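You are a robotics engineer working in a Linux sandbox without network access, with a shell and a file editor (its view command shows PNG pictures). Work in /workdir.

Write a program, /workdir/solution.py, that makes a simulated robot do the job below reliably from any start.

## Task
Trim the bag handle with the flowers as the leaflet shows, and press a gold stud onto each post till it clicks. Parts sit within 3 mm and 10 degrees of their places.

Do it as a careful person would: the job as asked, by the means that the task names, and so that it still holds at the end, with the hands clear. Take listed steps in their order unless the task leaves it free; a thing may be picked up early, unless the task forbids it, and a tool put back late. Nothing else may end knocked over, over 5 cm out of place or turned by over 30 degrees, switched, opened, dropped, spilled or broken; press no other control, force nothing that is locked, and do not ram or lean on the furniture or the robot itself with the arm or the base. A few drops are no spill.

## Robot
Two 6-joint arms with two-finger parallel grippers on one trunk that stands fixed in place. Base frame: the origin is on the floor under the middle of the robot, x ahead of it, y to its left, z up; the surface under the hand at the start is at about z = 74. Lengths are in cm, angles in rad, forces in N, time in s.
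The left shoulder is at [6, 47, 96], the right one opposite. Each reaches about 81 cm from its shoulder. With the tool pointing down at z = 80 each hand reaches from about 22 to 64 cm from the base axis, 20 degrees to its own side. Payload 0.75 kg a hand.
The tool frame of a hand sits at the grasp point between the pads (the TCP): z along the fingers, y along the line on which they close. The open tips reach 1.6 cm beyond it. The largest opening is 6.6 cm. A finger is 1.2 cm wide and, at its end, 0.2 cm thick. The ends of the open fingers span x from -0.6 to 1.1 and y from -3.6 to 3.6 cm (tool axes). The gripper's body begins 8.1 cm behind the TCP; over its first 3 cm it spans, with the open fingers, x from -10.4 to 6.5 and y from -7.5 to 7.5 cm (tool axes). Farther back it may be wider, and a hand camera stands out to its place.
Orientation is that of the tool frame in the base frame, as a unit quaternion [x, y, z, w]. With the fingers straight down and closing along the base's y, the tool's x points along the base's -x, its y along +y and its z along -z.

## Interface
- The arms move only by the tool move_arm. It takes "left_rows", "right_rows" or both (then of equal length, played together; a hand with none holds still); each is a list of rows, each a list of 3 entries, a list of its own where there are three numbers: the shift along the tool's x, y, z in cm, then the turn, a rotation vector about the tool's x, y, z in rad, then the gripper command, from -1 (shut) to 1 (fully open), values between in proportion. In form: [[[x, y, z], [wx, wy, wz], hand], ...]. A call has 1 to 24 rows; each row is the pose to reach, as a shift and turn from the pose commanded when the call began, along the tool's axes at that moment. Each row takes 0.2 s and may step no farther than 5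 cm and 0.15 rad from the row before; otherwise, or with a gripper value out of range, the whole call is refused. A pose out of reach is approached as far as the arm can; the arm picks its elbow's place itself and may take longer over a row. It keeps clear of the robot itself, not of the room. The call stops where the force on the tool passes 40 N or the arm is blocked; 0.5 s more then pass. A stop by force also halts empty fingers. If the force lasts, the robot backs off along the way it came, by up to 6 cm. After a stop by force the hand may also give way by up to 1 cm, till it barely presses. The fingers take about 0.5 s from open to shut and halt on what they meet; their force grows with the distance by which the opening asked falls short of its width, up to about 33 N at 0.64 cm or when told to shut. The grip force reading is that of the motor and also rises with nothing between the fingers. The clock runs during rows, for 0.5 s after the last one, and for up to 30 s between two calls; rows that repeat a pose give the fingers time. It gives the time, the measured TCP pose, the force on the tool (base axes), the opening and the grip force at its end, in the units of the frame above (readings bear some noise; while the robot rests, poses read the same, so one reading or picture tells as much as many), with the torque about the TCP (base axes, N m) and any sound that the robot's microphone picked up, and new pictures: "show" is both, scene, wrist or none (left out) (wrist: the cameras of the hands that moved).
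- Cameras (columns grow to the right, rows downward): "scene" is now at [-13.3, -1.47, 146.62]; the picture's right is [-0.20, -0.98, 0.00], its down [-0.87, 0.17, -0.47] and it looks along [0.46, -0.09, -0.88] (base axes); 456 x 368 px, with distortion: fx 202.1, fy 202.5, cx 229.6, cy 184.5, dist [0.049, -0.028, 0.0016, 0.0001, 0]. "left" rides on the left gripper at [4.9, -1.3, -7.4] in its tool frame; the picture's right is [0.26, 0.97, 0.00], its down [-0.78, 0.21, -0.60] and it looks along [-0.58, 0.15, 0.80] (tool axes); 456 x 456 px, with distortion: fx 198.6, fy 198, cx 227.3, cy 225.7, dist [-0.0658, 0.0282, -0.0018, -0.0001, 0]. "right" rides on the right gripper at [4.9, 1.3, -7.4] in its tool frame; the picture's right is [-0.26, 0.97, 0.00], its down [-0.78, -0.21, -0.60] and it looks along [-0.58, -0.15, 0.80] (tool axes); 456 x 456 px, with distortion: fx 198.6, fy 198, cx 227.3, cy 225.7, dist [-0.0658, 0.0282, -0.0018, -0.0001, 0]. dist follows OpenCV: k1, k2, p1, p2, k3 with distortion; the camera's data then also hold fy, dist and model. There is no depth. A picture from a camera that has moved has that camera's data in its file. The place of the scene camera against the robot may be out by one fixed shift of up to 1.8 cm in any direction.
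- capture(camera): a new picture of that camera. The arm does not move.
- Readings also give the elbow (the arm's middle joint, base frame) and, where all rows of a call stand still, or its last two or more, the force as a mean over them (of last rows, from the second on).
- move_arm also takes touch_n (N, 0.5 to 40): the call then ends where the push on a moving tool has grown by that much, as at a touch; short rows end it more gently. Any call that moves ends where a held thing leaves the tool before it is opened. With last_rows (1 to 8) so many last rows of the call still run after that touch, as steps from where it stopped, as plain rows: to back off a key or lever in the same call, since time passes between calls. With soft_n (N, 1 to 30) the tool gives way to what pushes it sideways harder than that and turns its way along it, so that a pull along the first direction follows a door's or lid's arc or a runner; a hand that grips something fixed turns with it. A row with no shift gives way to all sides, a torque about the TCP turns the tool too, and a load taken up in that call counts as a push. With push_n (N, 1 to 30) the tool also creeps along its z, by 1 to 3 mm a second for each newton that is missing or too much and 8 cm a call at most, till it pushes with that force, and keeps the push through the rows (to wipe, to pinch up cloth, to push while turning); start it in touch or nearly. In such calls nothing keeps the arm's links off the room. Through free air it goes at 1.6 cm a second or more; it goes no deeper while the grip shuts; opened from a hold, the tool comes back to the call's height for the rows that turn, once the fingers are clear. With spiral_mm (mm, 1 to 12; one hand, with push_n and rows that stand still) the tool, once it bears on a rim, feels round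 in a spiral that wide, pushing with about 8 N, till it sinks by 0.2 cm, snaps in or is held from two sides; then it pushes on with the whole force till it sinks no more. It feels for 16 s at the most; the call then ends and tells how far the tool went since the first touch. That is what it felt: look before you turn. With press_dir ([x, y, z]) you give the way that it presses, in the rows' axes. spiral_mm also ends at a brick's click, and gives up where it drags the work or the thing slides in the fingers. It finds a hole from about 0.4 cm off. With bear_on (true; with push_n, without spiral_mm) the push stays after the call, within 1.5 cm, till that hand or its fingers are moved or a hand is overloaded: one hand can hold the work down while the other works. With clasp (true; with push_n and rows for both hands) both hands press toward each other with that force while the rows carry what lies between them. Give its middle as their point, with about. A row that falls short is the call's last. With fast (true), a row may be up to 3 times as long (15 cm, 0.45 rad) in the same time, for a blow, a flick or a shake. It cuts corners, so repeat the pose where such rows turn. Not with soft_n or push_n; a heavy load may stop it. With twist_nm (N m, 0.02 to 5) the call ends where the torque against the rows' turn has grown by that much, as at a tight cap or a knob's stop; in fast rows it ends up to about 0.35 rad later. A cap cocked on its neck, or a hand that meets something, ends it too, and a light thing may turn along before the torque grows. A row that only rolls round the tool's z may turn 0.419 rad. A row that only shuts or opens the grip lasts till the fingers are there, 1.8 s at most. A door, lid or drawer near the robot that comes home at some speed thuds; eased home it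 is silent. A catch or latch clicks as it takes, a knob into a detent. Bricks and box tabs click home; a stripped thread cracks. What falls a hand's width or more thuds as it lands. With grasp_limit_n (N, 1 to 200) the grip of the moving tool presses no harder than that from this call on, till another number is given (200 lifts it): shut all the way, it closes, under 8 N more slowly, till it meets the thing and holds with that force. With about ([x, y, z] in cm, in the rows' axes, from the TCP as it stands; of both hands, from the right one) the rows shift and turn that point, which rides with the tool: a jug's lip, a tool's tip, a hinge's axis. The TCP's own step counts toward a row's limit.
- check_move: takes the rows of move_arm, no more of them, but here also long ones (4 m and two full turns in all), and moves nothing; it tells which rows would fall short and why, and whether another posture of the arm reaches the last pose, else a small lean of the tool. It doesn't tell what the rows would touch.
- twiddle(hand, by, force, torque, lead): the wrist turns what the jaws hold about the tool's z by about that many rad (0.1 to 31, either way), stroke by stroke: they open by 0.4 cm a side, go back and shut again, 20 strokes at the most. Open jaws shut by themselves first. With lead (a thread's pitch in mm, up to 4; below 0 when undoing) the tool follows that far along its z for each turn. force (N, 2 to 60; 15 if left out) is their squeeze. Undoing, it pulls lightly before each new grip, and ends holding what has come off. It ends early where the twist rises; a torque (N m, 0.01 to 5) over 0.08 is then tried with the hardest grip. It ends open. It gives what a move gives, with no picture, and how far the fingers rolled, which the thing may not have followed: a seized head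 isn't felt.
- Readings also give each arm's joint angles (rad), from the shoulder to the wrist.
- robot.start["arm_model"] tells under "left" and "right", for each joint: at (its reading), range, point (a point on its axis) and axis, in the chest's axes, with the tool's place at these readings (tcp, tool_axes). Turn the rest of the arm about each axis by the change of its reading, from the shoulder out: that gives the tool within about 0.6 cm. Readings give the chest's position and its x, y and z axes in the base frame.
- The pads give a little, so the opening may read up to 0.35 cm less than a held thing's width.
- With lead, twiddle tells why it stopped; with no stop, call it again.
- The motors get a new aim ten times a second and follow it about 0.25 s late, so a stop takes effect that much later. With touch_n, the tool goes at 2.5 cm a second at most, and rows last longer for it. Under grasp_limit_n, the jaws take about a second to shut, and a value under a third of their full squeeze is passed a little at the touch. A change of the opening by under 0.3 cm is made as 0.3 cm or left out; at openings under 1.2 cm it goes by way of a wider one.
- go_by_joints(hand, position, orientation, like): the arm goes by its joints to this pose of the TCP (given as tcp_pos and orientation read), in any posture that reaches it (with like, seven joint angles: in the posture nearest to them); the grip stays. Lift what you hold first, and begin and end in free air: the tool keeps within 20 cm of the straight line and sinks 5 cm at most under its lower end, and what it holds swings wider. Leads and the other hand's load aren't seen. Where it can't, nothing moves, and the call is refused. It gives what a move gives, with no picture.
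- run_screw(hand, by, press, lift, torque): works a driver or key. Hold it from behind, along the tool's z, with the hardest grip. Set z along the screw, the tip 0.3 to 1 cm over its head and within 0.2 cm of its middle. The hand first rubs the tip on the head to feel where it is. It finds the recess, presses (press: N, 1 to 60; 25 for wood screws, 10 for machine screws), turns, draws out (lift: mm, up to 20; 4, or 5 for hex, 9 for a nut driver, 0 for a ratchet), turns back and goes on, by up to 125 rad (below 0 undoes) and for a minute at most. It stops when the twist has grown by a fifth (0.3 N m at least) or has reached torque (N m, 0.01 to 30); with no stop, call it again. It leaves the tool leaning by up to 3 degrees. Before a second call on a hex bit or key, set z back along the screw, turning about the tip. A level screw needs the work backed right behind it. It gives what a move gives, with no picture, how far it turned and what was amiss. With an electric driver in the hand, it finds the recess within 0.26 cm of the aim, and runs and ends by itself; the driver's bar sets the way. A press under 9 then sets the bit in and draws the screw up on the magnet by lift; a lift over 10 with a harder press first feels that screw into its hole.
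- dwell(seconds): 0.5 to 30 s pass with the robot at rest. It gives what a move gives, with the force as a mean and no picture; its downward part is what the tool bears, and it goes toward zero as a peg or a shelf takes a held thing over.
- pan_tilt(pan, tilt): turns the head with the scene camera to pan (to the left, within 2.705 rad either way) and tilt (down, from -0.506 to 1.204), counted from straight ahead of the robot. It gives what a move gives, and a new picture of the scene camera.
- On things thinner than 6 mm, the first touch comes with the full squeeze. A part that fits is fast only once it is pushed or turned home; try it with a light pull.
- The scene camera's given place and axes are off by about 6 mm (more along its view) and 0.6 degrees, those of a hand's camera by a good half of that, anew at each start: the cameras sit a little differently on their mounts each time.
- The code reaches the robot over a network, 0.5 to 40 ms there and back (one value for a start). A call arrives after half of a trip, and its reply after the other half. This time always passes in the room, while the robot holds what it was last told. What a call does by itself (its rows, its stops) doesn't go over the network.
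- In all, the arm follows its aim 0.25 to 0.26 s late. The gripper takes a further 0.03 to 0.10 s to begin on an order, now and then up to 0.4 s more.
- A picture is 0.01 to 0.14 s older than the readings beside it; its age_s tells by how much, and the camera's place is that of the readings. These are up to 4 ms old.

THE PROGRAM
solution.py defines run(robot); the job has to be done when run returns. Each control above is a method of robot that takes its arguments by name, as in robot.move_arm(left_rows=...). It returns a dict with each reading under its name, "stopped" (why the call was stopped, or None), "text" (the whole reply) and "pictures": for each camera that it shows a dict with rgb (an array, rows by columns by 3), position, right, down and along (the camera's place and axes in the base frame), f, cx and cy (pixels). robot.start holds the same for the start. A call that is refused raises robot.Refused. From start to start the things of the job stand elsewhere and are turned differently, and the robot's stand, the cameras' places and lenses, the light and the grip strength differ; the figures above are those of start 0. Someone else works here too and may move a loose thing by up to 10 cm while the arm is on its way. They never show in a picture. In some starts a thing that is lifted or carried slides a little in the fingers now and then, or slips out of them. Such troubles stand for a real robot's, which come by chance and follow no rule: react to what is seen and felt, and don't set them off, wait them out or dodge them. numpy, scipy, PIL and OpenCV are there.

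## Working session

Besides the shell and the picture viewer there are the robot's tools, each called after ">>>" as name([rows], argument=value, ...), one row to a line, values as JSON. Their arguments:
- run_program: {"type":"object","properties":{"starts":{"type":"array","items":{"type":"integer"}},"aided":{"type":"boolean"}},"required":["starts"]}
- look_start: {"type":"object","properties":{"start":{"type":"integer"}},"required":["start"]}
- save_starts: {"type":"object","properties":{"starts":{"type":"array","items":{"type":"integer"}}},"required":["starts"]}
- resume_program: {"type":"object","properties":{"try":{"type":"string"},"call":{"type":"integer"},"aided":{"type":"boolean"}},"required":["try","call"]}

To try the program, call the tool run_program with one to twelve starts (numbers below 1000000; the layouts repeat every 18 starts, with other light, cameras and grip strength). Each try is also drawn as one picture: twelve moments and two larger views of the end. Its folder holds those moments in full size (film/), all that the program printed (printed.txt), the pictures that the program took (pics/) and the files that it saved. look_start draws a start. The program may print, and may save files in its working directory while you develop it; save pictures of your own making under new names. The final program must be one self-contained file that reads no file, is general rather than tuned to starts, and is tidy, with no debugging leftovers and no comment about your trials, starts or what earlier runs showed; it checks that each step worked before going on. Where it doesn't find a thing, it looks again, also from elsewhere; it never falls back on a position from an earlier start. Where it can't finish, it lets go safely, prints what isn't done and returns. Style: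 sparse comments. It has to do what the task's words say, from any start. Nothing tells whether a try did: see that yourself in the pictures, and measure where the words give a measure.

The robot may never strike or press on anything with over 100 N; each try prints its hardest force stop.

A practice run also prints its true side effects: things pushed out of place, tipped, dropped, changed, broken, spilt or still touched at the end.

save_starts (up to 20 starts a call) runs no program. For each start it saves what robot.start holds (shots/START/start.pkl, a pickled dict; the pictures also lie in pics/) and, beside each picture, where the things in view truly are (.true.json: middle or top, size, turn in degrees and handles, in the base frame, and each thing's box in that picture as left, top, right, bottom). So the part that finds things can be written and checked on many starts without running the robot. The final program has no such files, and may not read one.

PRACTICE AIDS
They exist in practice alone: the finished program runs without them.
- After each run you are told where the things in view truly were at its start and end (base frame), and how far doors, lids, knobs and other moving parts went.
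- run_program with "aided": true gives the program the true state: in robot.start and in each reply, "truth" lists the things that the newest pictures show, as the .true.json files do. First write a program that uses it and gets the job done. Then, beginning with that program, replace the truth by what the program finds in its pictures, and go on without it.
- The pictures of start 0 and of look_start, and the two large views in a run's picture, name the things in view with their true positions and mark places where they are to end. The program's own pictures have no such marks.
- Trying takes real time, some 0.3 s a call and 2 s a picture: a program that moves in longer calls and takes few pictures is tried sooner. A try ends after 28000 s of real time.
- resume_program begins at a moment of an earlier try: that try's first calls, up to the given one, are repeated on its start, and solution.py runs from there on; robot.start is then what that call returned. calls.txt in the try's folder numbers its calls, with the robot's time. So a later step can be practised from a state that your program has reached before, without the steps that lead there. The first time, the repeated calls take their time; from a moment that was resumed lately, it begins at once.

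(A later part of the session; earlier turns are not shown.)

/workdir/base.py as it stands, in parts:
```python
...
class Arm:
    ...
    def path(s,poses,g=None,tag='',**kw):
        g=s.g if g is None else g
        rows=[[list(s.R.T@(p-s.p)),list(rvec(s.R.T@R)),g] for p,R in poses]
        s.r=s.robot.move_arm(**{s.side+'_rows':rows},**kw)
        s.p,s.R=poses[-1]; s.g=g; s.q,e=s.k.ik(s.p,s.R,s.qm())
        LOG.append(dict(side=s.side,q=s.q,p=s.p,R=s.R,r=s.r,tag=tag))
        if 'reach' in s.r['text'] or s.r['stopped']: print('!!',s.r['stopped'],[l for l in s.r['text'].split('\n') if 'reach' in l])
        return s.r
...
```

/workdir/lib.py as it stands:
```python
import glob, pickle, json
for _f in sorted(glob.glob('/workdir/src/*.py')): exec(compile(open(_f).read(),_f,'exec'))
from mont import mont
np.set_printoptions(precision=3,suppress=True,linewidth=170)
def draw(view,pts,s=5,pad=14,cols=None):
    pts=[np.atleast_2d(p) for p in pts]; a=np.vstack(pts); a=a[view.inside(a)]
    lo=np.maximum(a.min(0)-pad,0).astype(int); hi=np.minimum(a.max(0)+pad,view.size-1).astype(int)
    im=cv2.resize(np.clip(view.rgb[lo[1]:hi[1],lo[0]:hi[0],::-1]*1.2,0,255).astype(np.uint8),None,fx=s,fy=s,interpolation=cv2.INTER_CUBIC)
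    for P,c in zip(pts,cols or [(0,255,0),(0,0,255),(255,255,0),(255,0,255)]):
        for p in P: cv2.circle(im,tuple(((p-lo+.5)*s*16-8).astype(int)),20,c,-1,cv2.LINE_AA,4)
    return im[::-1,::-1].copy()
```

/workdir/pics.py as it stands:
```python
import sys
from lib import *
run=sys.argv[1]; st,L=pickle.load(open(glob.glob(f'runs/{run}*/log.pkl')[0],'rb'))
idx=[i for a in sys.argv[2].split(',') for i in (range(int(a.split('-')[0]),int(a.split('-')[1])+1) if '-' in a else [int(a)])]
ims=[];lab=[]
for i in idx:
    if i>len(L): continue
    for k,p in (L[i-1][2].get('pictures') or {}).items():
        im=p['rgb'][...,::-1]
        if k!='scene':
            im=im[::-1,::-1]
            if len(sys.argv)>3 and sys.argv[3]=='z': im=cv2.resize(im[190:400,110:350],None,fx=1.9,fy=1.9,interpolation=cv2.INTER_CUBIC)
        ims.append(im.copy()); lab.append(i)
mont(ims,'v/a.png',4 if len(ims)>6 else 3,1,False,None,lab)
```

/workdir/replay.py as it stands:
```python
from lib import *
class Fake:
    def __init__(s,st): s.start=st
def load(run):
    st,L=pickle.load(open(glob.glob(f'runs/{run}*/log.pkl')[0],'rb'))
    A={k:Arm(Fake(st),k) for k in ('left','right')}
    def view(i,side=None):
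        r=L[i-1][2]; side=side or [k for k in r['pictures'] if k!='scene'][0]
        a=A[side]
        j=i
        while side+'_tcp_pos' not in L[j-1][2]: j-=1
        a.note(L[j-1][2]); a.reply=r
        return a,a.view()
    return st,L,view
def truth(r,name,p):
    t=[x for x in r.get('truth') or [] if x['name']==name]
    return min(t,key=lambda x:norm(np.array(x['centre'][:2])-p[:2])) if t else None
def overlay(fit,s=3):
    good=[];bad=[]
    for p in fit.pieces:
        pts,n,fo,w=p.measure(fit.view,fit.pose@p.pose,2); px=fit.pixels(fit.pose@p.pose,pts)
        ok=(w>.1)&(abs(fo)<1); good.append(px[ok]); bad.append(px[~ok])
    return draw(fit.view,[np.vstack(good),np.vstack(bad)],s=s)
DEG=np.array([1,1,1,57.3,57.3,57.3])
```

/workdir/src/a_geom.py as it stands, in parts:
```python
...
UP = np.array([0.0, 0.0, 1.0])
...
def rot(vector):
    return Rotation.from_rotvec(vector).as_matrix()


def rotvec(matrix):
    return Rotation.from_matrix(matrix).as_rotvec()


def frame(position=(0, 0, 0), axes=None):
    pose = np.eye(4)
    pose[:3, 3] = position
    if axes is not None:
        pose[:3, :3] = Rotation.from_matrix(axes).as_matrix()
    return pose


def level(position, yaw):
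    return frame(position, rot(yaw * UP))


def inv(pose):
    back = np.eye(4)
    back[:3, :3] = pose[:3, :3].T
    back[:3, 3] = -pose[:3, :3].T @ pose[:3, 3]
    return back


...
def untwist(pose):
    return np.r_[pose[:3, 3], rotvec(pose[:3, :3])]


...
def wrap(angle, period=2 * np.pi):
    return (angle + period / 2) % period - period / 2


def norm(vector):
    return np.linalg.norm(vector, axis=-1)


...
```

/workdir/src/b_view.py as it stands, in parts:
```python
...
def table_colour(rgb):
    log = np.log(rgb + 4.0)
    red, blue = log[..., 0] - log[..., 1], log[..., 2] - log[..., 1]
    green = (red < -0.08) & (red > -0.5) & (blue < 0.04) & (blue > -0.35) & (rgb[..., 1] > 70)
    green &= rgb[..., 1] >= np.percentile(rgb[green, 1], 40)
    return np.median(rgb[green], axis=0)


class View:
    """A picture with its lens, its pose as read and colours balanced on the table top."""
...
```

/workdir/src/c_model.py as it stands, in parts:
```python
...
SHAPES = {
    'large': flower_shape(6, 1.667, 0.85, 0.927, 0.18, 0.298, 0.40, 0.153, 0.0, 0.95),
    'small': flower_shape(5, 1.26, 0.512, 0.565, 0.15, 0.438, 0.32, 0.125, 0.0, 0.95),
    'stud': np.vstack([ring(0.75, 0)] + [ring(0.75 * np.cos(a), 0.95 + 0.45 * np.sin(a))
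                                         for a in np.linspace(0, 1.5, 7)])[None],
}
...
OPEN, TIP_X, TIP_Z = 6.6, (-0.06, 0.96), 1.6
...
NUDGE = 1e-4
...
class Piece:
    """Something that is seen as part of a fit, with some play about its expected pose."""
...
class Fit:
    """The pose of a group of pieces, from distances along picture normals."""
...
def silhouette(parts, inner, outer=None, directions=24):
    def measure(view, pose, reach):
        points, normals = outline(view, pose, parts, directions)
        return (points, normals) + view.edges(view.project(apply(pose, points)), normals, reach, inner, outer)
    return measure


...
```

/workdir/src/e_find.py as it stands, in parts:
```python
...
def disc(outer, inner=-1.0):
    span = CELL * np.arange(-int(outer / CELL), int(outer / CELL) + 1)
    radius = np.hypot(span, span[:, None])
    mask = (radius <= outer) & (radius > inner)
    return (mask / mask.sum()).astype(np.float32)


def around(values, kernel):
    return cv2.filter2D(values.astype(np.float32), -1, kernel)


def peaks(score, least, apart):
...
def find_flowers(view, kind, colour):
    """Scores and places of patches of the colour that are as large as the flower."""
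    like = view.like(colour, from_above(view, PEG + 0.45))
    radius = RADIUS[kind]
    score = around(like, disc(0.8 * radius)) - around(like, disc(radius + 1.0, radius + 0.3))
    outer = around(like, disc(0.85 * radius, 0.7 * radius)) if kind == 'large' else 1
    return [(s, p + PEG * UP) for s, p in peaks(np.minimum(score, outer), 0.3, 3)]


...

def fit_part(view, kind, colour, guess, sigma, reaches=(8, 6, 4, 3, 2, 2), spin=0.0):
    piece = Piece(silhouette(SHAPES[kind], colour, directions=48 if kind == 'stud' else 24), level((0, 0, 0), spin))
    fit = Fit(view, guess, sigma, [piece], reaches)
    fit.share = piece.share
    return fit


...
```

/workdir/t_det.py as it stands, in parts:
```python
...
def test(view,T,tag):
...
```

View /workdir/v/a.png

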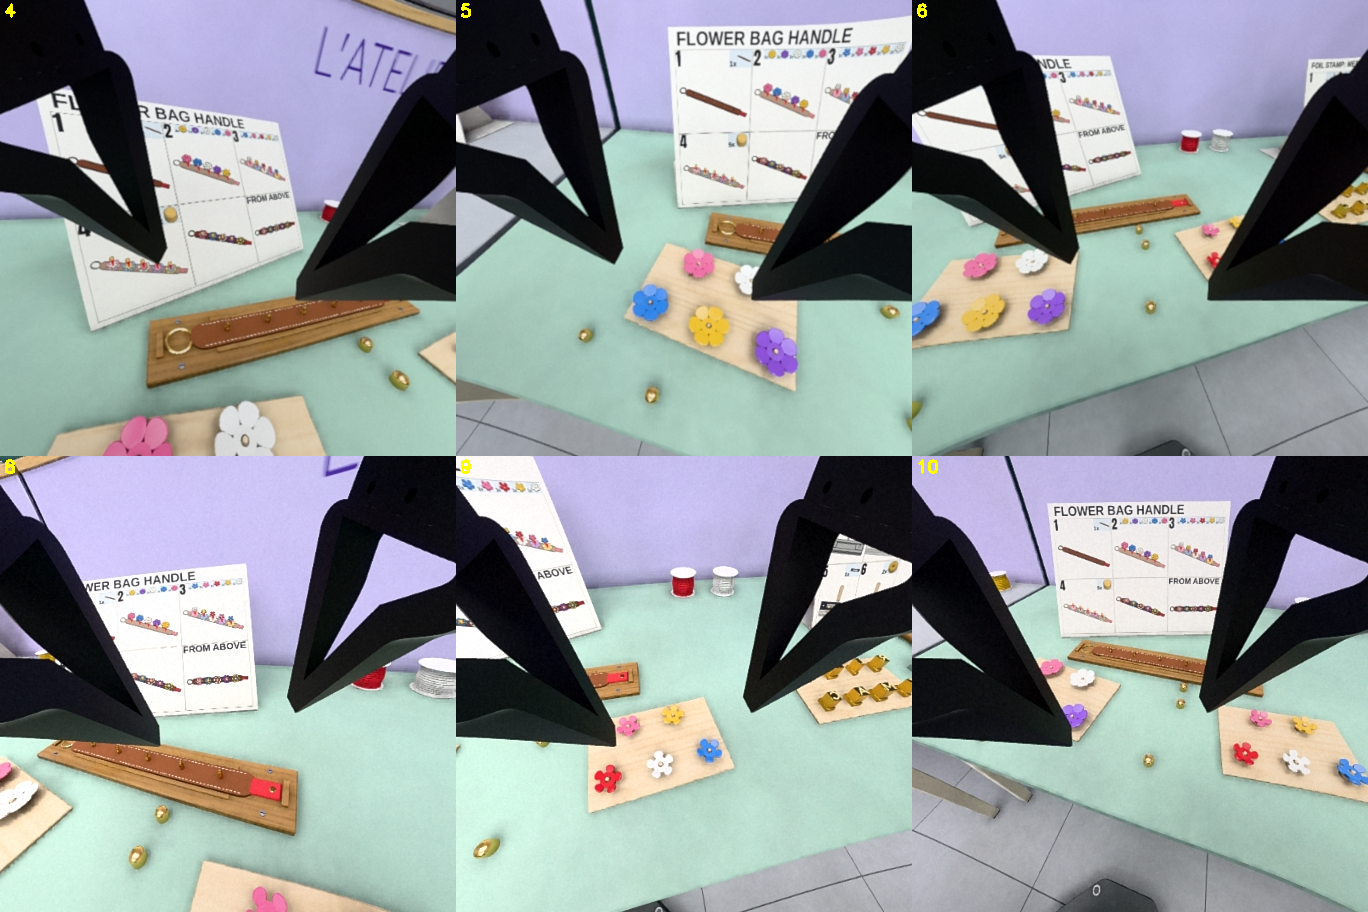

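```bash
cd /workdir && ls runs/013_start14 runs/013_start14/pics | head -30; df -h /workdir | tail -1; nproc; cp -r src src_old
cat > src/d_arm.py <<'E'


# ---------------------------------------------------------------- arms

JOINTS = [0, 1, 3, 4, 5, 6]
STIFFNESS = 100 * np.array([300, 300, 300, 150, 150, 150.0])
FLANGE = np.array([[0, 0, 1], [0, 1, 0], [-1, 0, 0.0]])
TOOL_DOWN = frame(axes=np.diag([-1.0, 1.0, -1.0]))
CRUISE = 81.5


class Snag(Exception):
    """A step went wrong and may be tried again."""


class Trouble(Exception):
    """The job cannot go on."""


def leaning(tilt):
    """A tool that points down, leans toward +x by the tilt and closes along y."""
    return frame(axes=rot([0, -tilt, 0])) @ TOOL_DOWN


def raised(pose, height):
    return frame(height * UP) @ pose


def blend(start, goal, share):
    spin = rotvec(start[:3, :3].T @ goal[:3, :3])
    return frame(start[:3, 3] + share * (goal - start)[:3, 3], start[:3, :3] @ rot(share * spin))


def between(start, goal, shift=2.5, turn=0.09):
    step = untwist(inv(start) @ goal)
    count = int(max(norm(step[:3]) / shift, norm(step[3:]) / turn)) + 1
    return [blend(start, goal, k / count) for k in range(1, count + 1)]


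class Arm:
    def __init__(self, robot, side):
        self.robot, self.side = robot, side
        model = robot.start['arm_model'][side]
        points = np.array(model['point'])[JOINTS]
        chest = frame(robot.start['chest position'], np.array(robot.start['chest axes']).T)
        self.base = chest @ frame(points[1])
        self.links = norm(np.diff([points[1], points[2], points[4], model['tcp']], axis=0))
        self.outward = np.sign(points[1, 1])
        self.grip, self.trim, self.angles = 1.0, np.zeros(6), np.array([0, 0, 0, 0, 1.0, 0])
        self.note(robot.start)
        offset = (self.angles - np.array(model['at'])[JOINTS]) * (0, 1, 1, 0, 1, 0)
        self.limits = np.array(model['range'])[JOINTS].T + offset
        self.lead = np.mean(self.slack(self.pose), axis=0)
        self.table = table_colour(robot.start['pictures'][side]['rgb'].astype(float))
        self.mount = np.eye(4)
        view = self.view()
        fingers = Piece(finger_edges)
        fit = Fit(view, self.pose, [0.35, 0.3, 0.45] + [0.005] * 3, [fingers], [24, 16, 10, 6, 4, 3, 2, 2])
        self.mount = inv(view.pose) @ self.pose @ inv(fit.pose)

    def forward(self, angles):
        upper = Rotation.from_euler('ZY', angles[:2]).as_matrix()
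        fore = upper @ rot([0, angles[2], 0])
        hand = fore @ Rotation.from_euler('XYX', angles[3:]).as_matrix()
        return self.base @ frame(self.links @ [upper[:, 0], fore[:, 0], hand[:, 0]], hand @ FLANGE)

    def postures(self, poses):
        """Joint angles for an array of tool poses; the elbow is straight where they are out of reach."""
        upper, fore, hand = self.links
        local = inv(self.base) @ poses
        wrist = local[:, :3, 3] - hand * local[:, :3, 2]
        bend = np.arccos(np.clip((norm(wrist) ** 2 - upper ** 2 - fore ** 2) / (2 * upper * fore), -1, 1))
        pan = np.arctan2(wrist[:, 1], wrist[:, 0])
        dip = -np.arcsin(wrist[:, 2] / norm(wrist)) - np.arctan2(fore * np.sin(bend), upper + fore * np.cos(bend))
        forearm = Rotation.from_euler('ZY', np.stack([pan, dip + bend], 1))
        turns = (forearm.inv() * Rotation.from_matrix(local[:, :3, :3] @ FLANGE.T)).as_euler('XYX')
        return np.column_stack([pan, dip, bend, turns])

    def solve(self, pose, near):
        angles = self.postures(pose[None])[0]
        if abs(wrap(angles[3] - near[3])) > np.pi / 2:
            angles[3:] = wrap(angles[3:] * (1, -1, 1) + (np.pi, 0, np.pi))
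        return angles

    def note(self, reply):
        self.reply = reply
        self.pose = frame(reply[self.side + '_tcp_pos'], Rotation.from_quat(reply[self.side + '_orientation']).as_matrix())
        self.opening = reply[self.side + '_opening']
        self.angles = self.solve(self.pose, self.angles)

    def view(self):
        picture = (self.reply.get('pictures') or {}).get(self.side)
        if picture is None:
            picture = self.robot.capture(camera=self.side)['pictures'][self.side]
        view = View(picture, self.table)
        view.pose = view.pose @ self.mount
        return view

    def send(self, commands, grip=None, **options):
        """Plays commanded joint angles as rows."""
        self.grip = self.grip if grip is None else grip
        origin = inv(self.forward(self.angles + self.lead))
        rows = [untwist(origin @ self.forward(command)).tolist() for command in commands]
        rows = [[row[:3], row[3:], float(self.grip)] for row in rows]
        self.note(self.robot.move_arm(**{self.side + '_rows': rows}, **options))
        self.lead = commands[-1] - self.angles
        if self.reply['stopped']:
            self.resync()
            raise Snag('the %s arm was stopped' % self.side)

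    def slack(self, pose):
        """The least and the most by which the commands lead the joints, from weight and friction."""
        lever = norm((pose - self.base)[:2, 3])
        sag = np.array([0, 8 - 0.52 * lever, -6.5, 0, 0, 0]) / 1000 + self.trim
        stick = np.array([2.7, 0.28 * lever - 3, 5, 2.5, 3, 1]) / 1000
        return sag - stick, sag + stick

    def move(self, *goals, opening=None, shift=2.5, free=True, **options):
        """Goes along straight lines through the goals, easing out and leading each joint by its slack."""
        poses = [self.pose]
        for goal in goals:
            poses += between(poses[-1], goal, shift)
        poses[-1:] = [blend(poses[-2], poses[-1], share) for share in (0.55, 0.85, 0.97, 1.0)]
        angles, lead, commands = self.angles, self.lead, []
        for pose in poses[1:]:
            after = self.solve(pose, angles)
            if after[2] < 0.1:
                raise Snag('a pose is out of reach')
            lead = np.clip(lead + np.clip(10 * (after - angles), -0.025, 0.025), *self.slack(pose))
            angles = after
            commands.append(angles + lead)
        grip = None if opening is None else 2 * opening / OPEN - 1
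        while commands:
            now, commands = commands[:24], commands[24:]
            self.send(now, grip, **({**options, 'show': 'none'} if commands else options))
        if free:
            self.trim = np.clip(self.trim + 0.4 * (angles - self.angles), -0.02, 0.02)

    def resync(self):
        """Makes the commanded pose a known one again."""
        command = self.angles + np.mean(self.slack(self.pose), axis=0)
        goal = self.forward(command)
        self.note(self.robot.go_by_joints(hand=self.side, position=goal[:3, 3].tolist(),
                                          orientation=Rotation.from_matrix(goal[:3, :3]).as_quat().tolist(),
                                          like=list(self.reply[self.side + '_joint angles'])))
        self.lead = command - self.angles

    def fingers(self, opening, **options):
        self.send([self.angles + self.lead] * 3, 2 * opening / OPEN - 1, **options)

    def rise(self, height=CRUISE, **options):
        if self.pose[2, 3] < height - 0.5:
            self.move(raised(self.pose, height - self.pose[2, 3]), shift=1.2, free=False, **options)

    def park(self):
        rest = frame((30, 38 * self.outward, 104)) @ TOOL_DOWN
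        if norm((self.pose - rest)[:3, 3]) > 3:
            self.rise()
            self.move(rest, opening=OPEN)

    def press(self, contact, force):
        """Goes to a pose, pushes straight down there with the force and eases off; tells if something clicked."""
        angles = self.solve(contact, self.angles)
        slopes = [(self.forward(angles + NUDGE * e) - contact)[2, 3] / NUDGE for e in np.eye(6)]
        loaded = -force * np.array(slopes) / STIFFNESS
        start, rest = self.angles + self.lead, angles + self.lead
        self.send([(start + rest) / 2, rest] + [rest + share * loaded for share in (0.25, 0.55, 0.85, 1, 1, 0.6, 0.2, 0)])
        return any(sound in self.reply['text'].partition('heard')[2] for sound in ('snap', 'click'))
E
python3 - <<'E'
import sys; sys.path.insert(0,'/workdir')
from replay import *
for s in (0,5):
  st=pickle.load(open(f'shots/{s}/start.pkl','rb'))
  for side in ('left','right'):
    a=Arm(Fake(st),side); print(a.links,a.angles,a.limits.round(2).tolist(), abs(a.forward(a.angles)-a.pose).max(), np.array(st[side+'_joint angles'])[JOINTS])
E
grep -h -A1 -B1 heard runs/012_start8/printed.txt | cut -c1-400 | head
```

```text
runs/013_start14:
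calls.txt
film
film.png
log.pkl
pics
printed.txt
solution.py

runs/013_start14/pics:
000_left.json
000_left.png
000_right.json
000_right.png
000_scene.json
000_scene.png
004_scene.json
004_scene.png
005_left.json
005_left.png
006_left.json
006_left.png
008_left.json
008_left.png
011_right.json
011_right.png
012_right.json
012_right.png
014_right.json
014_right.png
/dev/vda        252G  1.8G   80G   3% /
2
[30.584 30.    19.973] [-0.767 -1.007  1.218  0.     1.376 -0.761] [[-3.05, -3.19, -0.16, -3.05, -1.83, -3.05], [3.05, -0.15, 2.91, 3.05, 2.2, 3.05]] 1.4210854715202004e-14 [0.766 0.368 1.415 0.    1.375 0.761]
[30.589 30.005 19.972] [ 0.773 -0.992  1.195 -0.     1.382  0.767] [[-3.05, -3.19, -0.16, -3.05, -1.84, -3.05], [3.05, -0.15, 2.91, 3.05, 2.2, 3.05]] 1.4210854715202004e-14 [0.773 0.384 1.388 0.002 1.384 0.766]
[30.58  30.006 19.973] [-1.064 -1.026  0.823  0.002  1.788 -1.058] [[-3.05, -3.19, -0.16, -3.05, -1.83, -3.05], [3.05, -0.15, 2.91, 3.05, 2.2, 3.05]] 1.1546319456101628e-14 [1.063 0.349 1.019 0.    1.789 1.058]
[30.583 29.996 19.972] [ 0.738 -1.135  1.238 -0.001  1.482  0.733] [[-3.05, -3.19, -0.16, -3.05, -1.83, -3.05], [3.05, -0.15, 2.91, 3.05, 2.2, 3.05]] 7.105427357601002e-15 [0.738 0.241 1.433 0.    1.484 0.733]
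28 14 rel [ -0.04   0.19   2.26   0.66  -0.09 124.34] ([76.2, 77.7], [49.6, 2.1], -107.0, 2) ([], [-2.0, -2.3, 16.7], [-1.33, -1.82, 16.97]) lead [ 1. 30. 15.  1. 19. -1.]
29 18 rel [  0.07   0.13   2.     0.3    0.12 124.22] ([75.9, 77.5], [49.6, 2.1], -107.0, 2) (['heard: snap'], [1.4, 1.0, 19.6], [2.32, 1.71, 18.87]) lead [ 2. 32. 27.  0. 14. -2.]
30 22 rel [  0.05   0.07   2.     0.     0.   124.3 ] ([76.0, 77.4], [49.6, 2.1], -107.0, 0) ([], [-5.7, -7.3, 23.9], [-5.57, -7.69, 23.05]) lead [ 1. 45. 32.  3.  7. -1.]
--
61 14 rel [ -0.07   0.07   2.27   0.12   0.11 124.41] ([76.2, 77.7], [49.5, -3.5], -3.0, 0) ([], [0.9, 1.1, 16.5], [0.61, 0.65, 15.75]) lead [-0. 25. 24. -1.  3.  1.]
62 18 rel [ -0.03   0.09   2.17   0.2   -0.03 124.4 ] ([76.1, 77.6], [49.5, -3.5], -3.0, 0) (['heard: snap'], [-1.8, -2.2, 18.0], [-1.72, -2.2, 17.96]) lead [ 0. 31. 28.  0.  8.  1.]
63 22 rel [ -0.05   0.09   2.17   0.33  -0.14 124.43] ([76.1, 77.6], [49.6, -3.5], -3.0, 0) ([], [-0.3, 0.3, 23.4], [0.21, -0.06, 23.8]) lead [-0. 43. 27.  3. 12. -0.]
```

```bash
cd /workdir && python3 - <<'E'
s=open('src/d_arm.py').read()
s=s.replace("""        self.note(self.robot.go_by_joints(hand=self.side, position=goal[:3, 3].tolist(),
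                                          orientation=Rotation.from_matrix(goal[:3, :3]).as_quat().tolist(),
                                          like=list(self.reply[self.side + '_joint angles'])))
        self.lead = command - self.angles
""","""        try:
            self.note(self.robot.go_by_joints(hand=self.side, position=goal[:3, 3].tolist(),
                                              orientation=Rotation.from_matrix(goal[:3, :3]).as_quat().tolist(),
                                              like=list(self.reply[self.side + '_joint angles'])))
            self.lead = command - self.angles
        except self.robot.Refused:
            self.lead = np.zeros(6)
""")
open('src/d_arm.py','w').write(s)
s=open('src/e_find.py').read()
s=s.replace("score = around(like, disc(0.8 * radius)) - around(like, disc(radius + 1.0, radius + 0.3))","score = around(like, disc(0.8 * radius)) - 2.5 * around(like, disc(radius + 1.1, radius + 0.5))")
s=s.replace("peaks(np.minimum(score, outer), 0.3, 3)","peaks(np.minimum(score, outer), 0.12, 3)")
s=s.replace("""def fit_part(view, kind, colour, guess, sigma, reaches=(8, 6, 4, 3, 2, 2), spin=0.0):
    piece = Piece(silhouette(SHAPES[kind], colour, directions=48 if kind == 'stud' else 24), level((0, 0, 0), spin))
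""","""def fit_part(view, kind, colour, guess, sigma, reaches=(8, 6, 4, 3, 2, 2)):
    piece = Piece(silhouette(SHAPES[kind], colour, directions=48 if kind == 'stud' else 24))
""")
open('src/e_find.py','w').write(s)
E
python3 t_det.py | grep -v studs; cat > t_det2.py <<'E'
from t_det import *
for s in (2,7,10,12,14,16):
    st,L,view=load(f'013_start{s}/../013_start{s}') if 0 else load(f'013_start{s}')
    st,L=pickle.load(open(f'runs/013_start{s}/log.pkl','rb'))
    T=L[2][2]['truth']
    for i in (5,9,6): test(view(i)[1],T,f'{s}_{i}')
E
sed -i "s#runs/{run}\*/log.pkl#runs/{run}/log.pkl#" replay.py pics.py; python3 t_det2.py | cut -c1-230 | head -48
```

```text
2 handle err [ 0.2 -1.3] yaw -90.0
    large  pink:0.69(1.4)[0.15@52,-16][0.15@49,-17] blue:0.96(1.3)[0.23@43,-24][0.23@44,-27] white:0.87(1.5)[0.47@60,65][0.47@52,65] purple:0.87(1.3) yellow:0.52(1.4)[0.41@46,-55][0.33@52,-50]
    small  white:0.97(0.6)[0.63@83,65][0.58@53,65] yellow:[0.91@41,30][0.86@47,-55][0.79@53,-49] red:[0.55@59,-11]0.38(0.6) pink:[0.97@49,35]0.45(0.7) blue:[0.88@40,37]0.82(0.7)
7 handle err [-0.847  0.097] yaw -89.2
    large  pink:0.80(0.6)[0.36@81,-32][0.20@39,-12] blue:0.98(0.8)[0.26@34,-23][0.19@36,-26] white:0.94(0.3)[0.57@85,-34][0.40@35,-24] purple:0.91(0.5) yellow:0.73(0.4)[0.31@43,-53][0.26@45,-47]
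    small  white:0.98(0.6)[0.54@73,65][0.47@85,-33] yellow:[0.86@29,21]0.80(0.9)[0.68@43,-52] red:0.76(0.5)[0.67@48,-14][0.20@82,-31] pink:[0.98@36,25][0.75@80,-32]0.63(0.9) blue:0.87(0.7)[0.85@28,28]
10 handle err [-1.401  1.101] yaw -90.7
    large  pink:0.91(0.8)[0.18@48,-16][0.17@48,-13] blue:0.99(0.7)[0.26@40,-24][0.26@39,-21] white:0.89(0.9)[0.82@85,-46][0.39@85,-35] purple:0.94(0.9) yellow:0.89(0.9)[0.30@47,-50][0.26@47,-22]
    small  white:0.95(1.7)[0.30@41,32][0.29@49,-15] yellow:0.84(2.1)[0.73@46,-51][0.65@39,22] red:[0.67@57,-18]0.53(1.8) pink:[0.89@47,27]0.53(1.6) blue:0.91(1.9)[0.72@38,30]
12 handle err [-1.4 -1.2] yaw -90.0
    large  pink:0.87(1.4)[0.41@85,-34][0.20@46,-13] blue:1.00(1.5)[0.23@37,-18][0.23@38,-21] white:0.93(1.2)[0.44@38,-20][0.43@75,65] purple:0.93(1.3) yellow:0.73(1.5)[0.63@47,-55][0.53@41,-55]
    small  white:0.99(1.1)[0.62@76,65][0.46@22,46] yellow:[0.90@33,22][0.71@41,-49][0.70@47,-55] red:[0.66@53,-15]0.46(1.1)[0.14@82,-32] pink:[0.92@42,25][0.68@85,-33]0.57(1.1) blue:0.80(1.1)[0.72@35,30]
14 handle err [-0.637 -0.301] yaw -89.4
    large  pink:0.72(0.4)[0.17@49,-18][0.17@49,-15] blue:0.98(0.5)[0.23@43,-29][0.19@43,-26] white:0.91(0.3)[0.41@43,-28][0.35@42,-22] purple:0.89(0.5) yellow:[0.65@52,-55][0.57@46,-55]0.44(0.4)
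    small  white:0.98(0.4)[0.28@46,28][0.28@50,-17] yellow:[0.93@41,19][0.73@47,-49][0.70@47,-55] red:[0.67@59,-15]0.49(0.5) pink:[0.97@50,22]0.49(0.4) blue:[0.87@43,27]0.80(0.5)
16 handle err [0.027 0.398] yaw -89.5
    large  pink:0.96(0.3)[0.77@82,-32][0.25@40,-13] blue:1.00(0.2)[0.28@33,-25][0.19@33,-22] white:0.94(0.6)[0.36@33,-24][0.33@34,-16] purple:0.91(0.2) yellow:0.82(0.1)[0.29@41,-21][0.28@38,-47]
    small  white:0.98(0.7)[0.25@35,34][0.22@30,34] yellow:0.94(0.8)[0.80@32,25][0.69@38,-48] red:0.83(0.6)[0.78@49,-14][0.48@79,-32] pink:[0.86@40,28]0.74(0.8)[0.27@67,13] blue:0.92(0.7)[0.67@33,33][0.14@44,60]
2_5 NO HANDLE
    large  pink:0.87(1.2)[0.26@78,-13][0.14@85,10] blue:0.99(1.3) white:0.98(0.4)[0.59@71,65][0.48@85,6] purple:0.93(0.5) yellow:0.70(1.0)
    small  white:[0.42@74,65][0.35@70,65][0.31@48,28] yellow:[0.75@39,30][0.25@37,-0][0.21@49,1] red: pink:[0.82@47,36][0.57@79,-12][0.24@83,10] blue:[0.59@38,38]
    studs 5  0.93(1.0) 0.90(0.9) 0.89(1.4) 0.84(0.3) [0.79@55,27] [0.41@62,28] [0.24@55,21] [0.22@55,18] [0.22@55,23] [0.20@55,25] [0.18@59,28] [0.18@54,-9] t 1.1
2_9 NO HANDLE
    large  pink:[0.21@50,-14][0.16@50,-17][0.16@77,12] blue:[0.31@44,-26][0.28@43,-23] white:[0.33@66,-11][0.32@44,-18][0.20@43,-25] purple: yellow:[0.33@49,-54][0.32@50,-22][0.25@48,-48]
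    small  white:0.88(0.4)[0.48@65,-11][0.43@85,-25] yellow:0.87(0.7)[0.64@49,-48][0.56@48,-43] red:0.82(0.6)[0.16@75,-8] pink:0.49(0.6)[0.31@76,12] blue:0.87(0.1)
    studs 5  0.92(1.6) 0.92(1.3) 0.90(1.3) [0.25@54,1] [0.16@54,3] t 1.0
2_6 NO HANDLE
    large  pink:[0.28@51,-16][0.26@78,-7][0.23@76,-9] blue: white:0.98(2.2)[0.50@66,26][0.42@84,-23] purple:0.92(1.8) yellow:[0.49@55,-55][0.35@52,-21][0.33@50,-47]
    small  white:[0.70@85,-23][0.54@47,28][0.53@65,26] yellow:0.93(0.7)[0.51@51,-46][0.43@56,-54] red:0.85(0.4)[0.82@58,-8] pink:0.86(0.7)[0.71@77,-8] blue:
    studs 5  0.87(1.6) 0.86(1.2) 0.85(0.4) 0.83(0.5) [0.49@53,27] [0.39@54,14] [0.35@55,-12] [0.22@55,-9] [0.20@55,-5] [0.20@55,-2] [0.16@55,-0] [0.16@55,2] t 1.0
7_5 NO HANDLE
    large  pink:0.98(1.2) blue:0.23(1.0) white:0.98(0.6)[0.41@73,-11][0.30@72,-16] purple: yellow:
    small  white:[0.62@73,-16][0.35@69,-6][0.34@37,18] yellow:[0.24@85,2][0.15@38,-1][0.13@30,21] red:[0.14@71,-8] pink:[0.58@36,26][0.15@68,9] blue:[0.46@29,29][0.18@42,58][0.15@51,58]
    studs 4  [0.87@46,30] 0.81(1.3) [0.80@51,23] [0.77@45,23] [0.27@45,14] [0.25@45,12] [0.24@45,16] [0.23@45,19] [0.21@49,23] [0.20@45,10] t 1.0
7_9 NO HANDLE
    large  pink:[0.29@41,-14][0.26@79,-34][0.24@39,-16] blue:[0.32@36,-27][0.26@34,-25] white:[0.37@33,-18][0.17@35,-20][0.15@35,-26] purple: yellow:[0.32@42,-22][0.27@45,-50][0.26@36,-51]
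    small  white:0.77(0.8)[0.13@76,10][0.12@35,-25] yellow:0.91(1.0)[0.68@44,-51][0.65@37,-50] red:[0.83@49,-16]0.33(1.4)[0.20@78,-33] pink:0.81(0.9)[0.58@76,-19][0.17@33,-13] blue:0.84(1.1)
    studs 4  0.95(1.8) 0.89(0.6) [0.84@46,-19] [0.80@53,-19] [0.23@48,-19] [0.22@51,-19] [0.21@45,-1] [0.21@45,1] [0.20@45,-4] [0.20@45,3] [0.20@45,-7] [0.18@45,-11] t 1.1
7_6 handle err [-2.06   2.246] yaw -86.5
    large  pink:[0.58@79,-27][0.28@40,-13][0.24@76,-26] blue: white:0.98(2.2)[0.61@71,-49][0.53@85,-31] purple:0.65(1.5) yellow:
    small  white:0.93(1.7)[0.49@85,-31][0.44@36,19] yellow:[0.28@31,-33][0.22@23,-18] red:[0.78@48,-12]0.52(1.5)[0.43@82,-28] pink:0.83(2.1)[0.57@80,-27][0.52@74,-17] blue:0.12(2.1)
    studs 4  0.94(1.1) 0.93(2.5) 0.88(1.7) [0.16@53,-14] t 1.0
10_5 NO HANDLE
    large  pink:0.99(0.5) blue:0.99(0.4) white:0.98(0.4)[0.36@66,57][0.27@75,-10] purple:0.98(0.3) yellow:0.97(0.4)[0.12@42,0]
    small  white:[0.46@75,-11][0.44@66,56][0.38@85,55] yellow:[0.39@40,21][0.29@40,0][0.22@47,7] red:[0.20@77,-13] pink:[0.43@48,26][0.26@75,7] blue:[0.42@39,29]
    studs 4  0.92(0.6) 0.89(0.6) 0.89(0.3) [0.65@64,16] [0.16@64,12] [0.16@64,10] t 1.0
10_9 NO HANDLE
    large  pink:[0.32@50,-16][0.31@81,-19][0.15@44,-11] blue:[0.31@39,-23][0.25@41,-25] white:[0.48@84,13][0.30@40,-18][0.17@28,-36] purple: yellow:[0.39@46,-52][0.33@48,-23][0.28@52,-52]
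    small  white:0.79(0.4)[0.50@85,14][0.18@29,-40] yellow:0.88(0.5)[0.76@46,-53][0.56@52,-53] red:[0.78@59,-20][0.65@85,-38]0.64(0.1) pink:0.91(0.2)[0.75@81,-18][0.33@43,-11] blue:0.86(0.6)
    studs 4  0.93(0.4) [0.90@53,1] 0.85(0.3) 0.81(0.9) [0.65@55,-23] [0.31@62,-24] [0.21@55,-18] [0.19@55,-20] [0.18@55,-15] [0.18@58,-24] t 1.1
10_6 NO HANDLE
    large  pink:0.98(0.7)[0.33@48,-18][0.32@85,-7] blue: white:0.97(0.9)[0.29@29,12][0.18@79,20] purple:0.99(0.6) yellow:0.96(0.7)[0.57@53,-55]
    small  white:[0.32@29,13][0.21@72,17][0.19@29,-29] yellow:[0.78@54,-55][0.31@40,21][0.26@33,-16] red:[0.87@60,-20]0.76(0.5)[0.15@79,-10] pink:0.93(0.8)[0.43@83,-7][0.36@85,-23] blue:
    studs 4  0.93(0.1) 0.91(0.8) 0.90(0.5) [0.88@53,1] 0.87(0.4) [0.56@57,-24] [0.40@64,-25] [0.22@51,-24] t 1.1
12_5 NO HANDLE
    large  pink:0.97(1.6)[0.24@82,-18] blue:0.98(1.7) white:0.97(1.3)[0.53@85,3][0.35@80,-19] purple:0.60(1.4) yellow:0.94(1.5)[0.12@35,1]
    small  white:[0.66@85,-16][0.56@85,3][0.46@66,56] yellow:[0.30@33,22][0.28@36,1][0.23@37,7] red:[0.46@85,-22] pink:[0.63@42,25][0.53@83,-17][0.17@72,15] blue:[0.56@34,30]
    studs 5  0.90(1.4) 0.90(1.2) [0.82@50,21] [0.28@50,7] [0.26@50,4] [0.26@50,0] [0.25@50,2] [0.23@50,-3] [0.21@50,16] [0.20@50,19] [0.19@50,9] t 1.0
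12_9 NO HANDLE
    large  pink:[0.42@84,-34][0.29@47,-11][0.23@79,-10] blue:[0.31@37,-20][0.24@40,-21] white:[0.34@40,-13][0.23@38,-15][0.23@75,8] purple: yellow:[0.39@41,-51][0.39@48,-52][0.33@46,-19]
    small  white:0.90(1.5)[0.32@76,8][0.21@80,10] yellow:0.95(1.6)[0.82@42,-51][0.78@49,-52] red:[0.82@53,-17]0.67(2.0)[0.22@81,-33] pink:0.84(1.9)[0.59@79,-11][0.20@41,-8] blue:0.86(1.4)
    studs 5  0.96(2.9) 0.81(1.7) [0.68@57,-20] [0.66@51,-20] [0.22@50,2] [0.22@50,4] [0.21@50,-17] [0.21@50,-1] [0.20@50,-4] [0.18@50,6] t 1.0
12_6 NO HANDLE
    large  pink:0.72(2.7)[0.31@80,-30][0.30@46,-12] blue: white:0.97(2.2)[0.33@61,21][0.21@22,-18] purple:0.94(1.7) yellow:0.43(2.0)[0.20@44,-18][0.13@46,-15]
    small  white:[0.65@40,17][0.57@60,22][0.32@73,18] yellow:[0.84@33,21]0.48(1.3)[0.21@57,3] red:[0.82@52,-14]0.55(1.5)[0.49@79,-28] pink:[0.94@41,24]0.87(1.5)[0.67@78,-12] blue:0.15(2.7)
    studs 5  0.81(1.5) 0.80(2.2) 0.79(1.9) 0.60(2.5) [0.58@50,-18] [0.56@48,20] t 1.1
```

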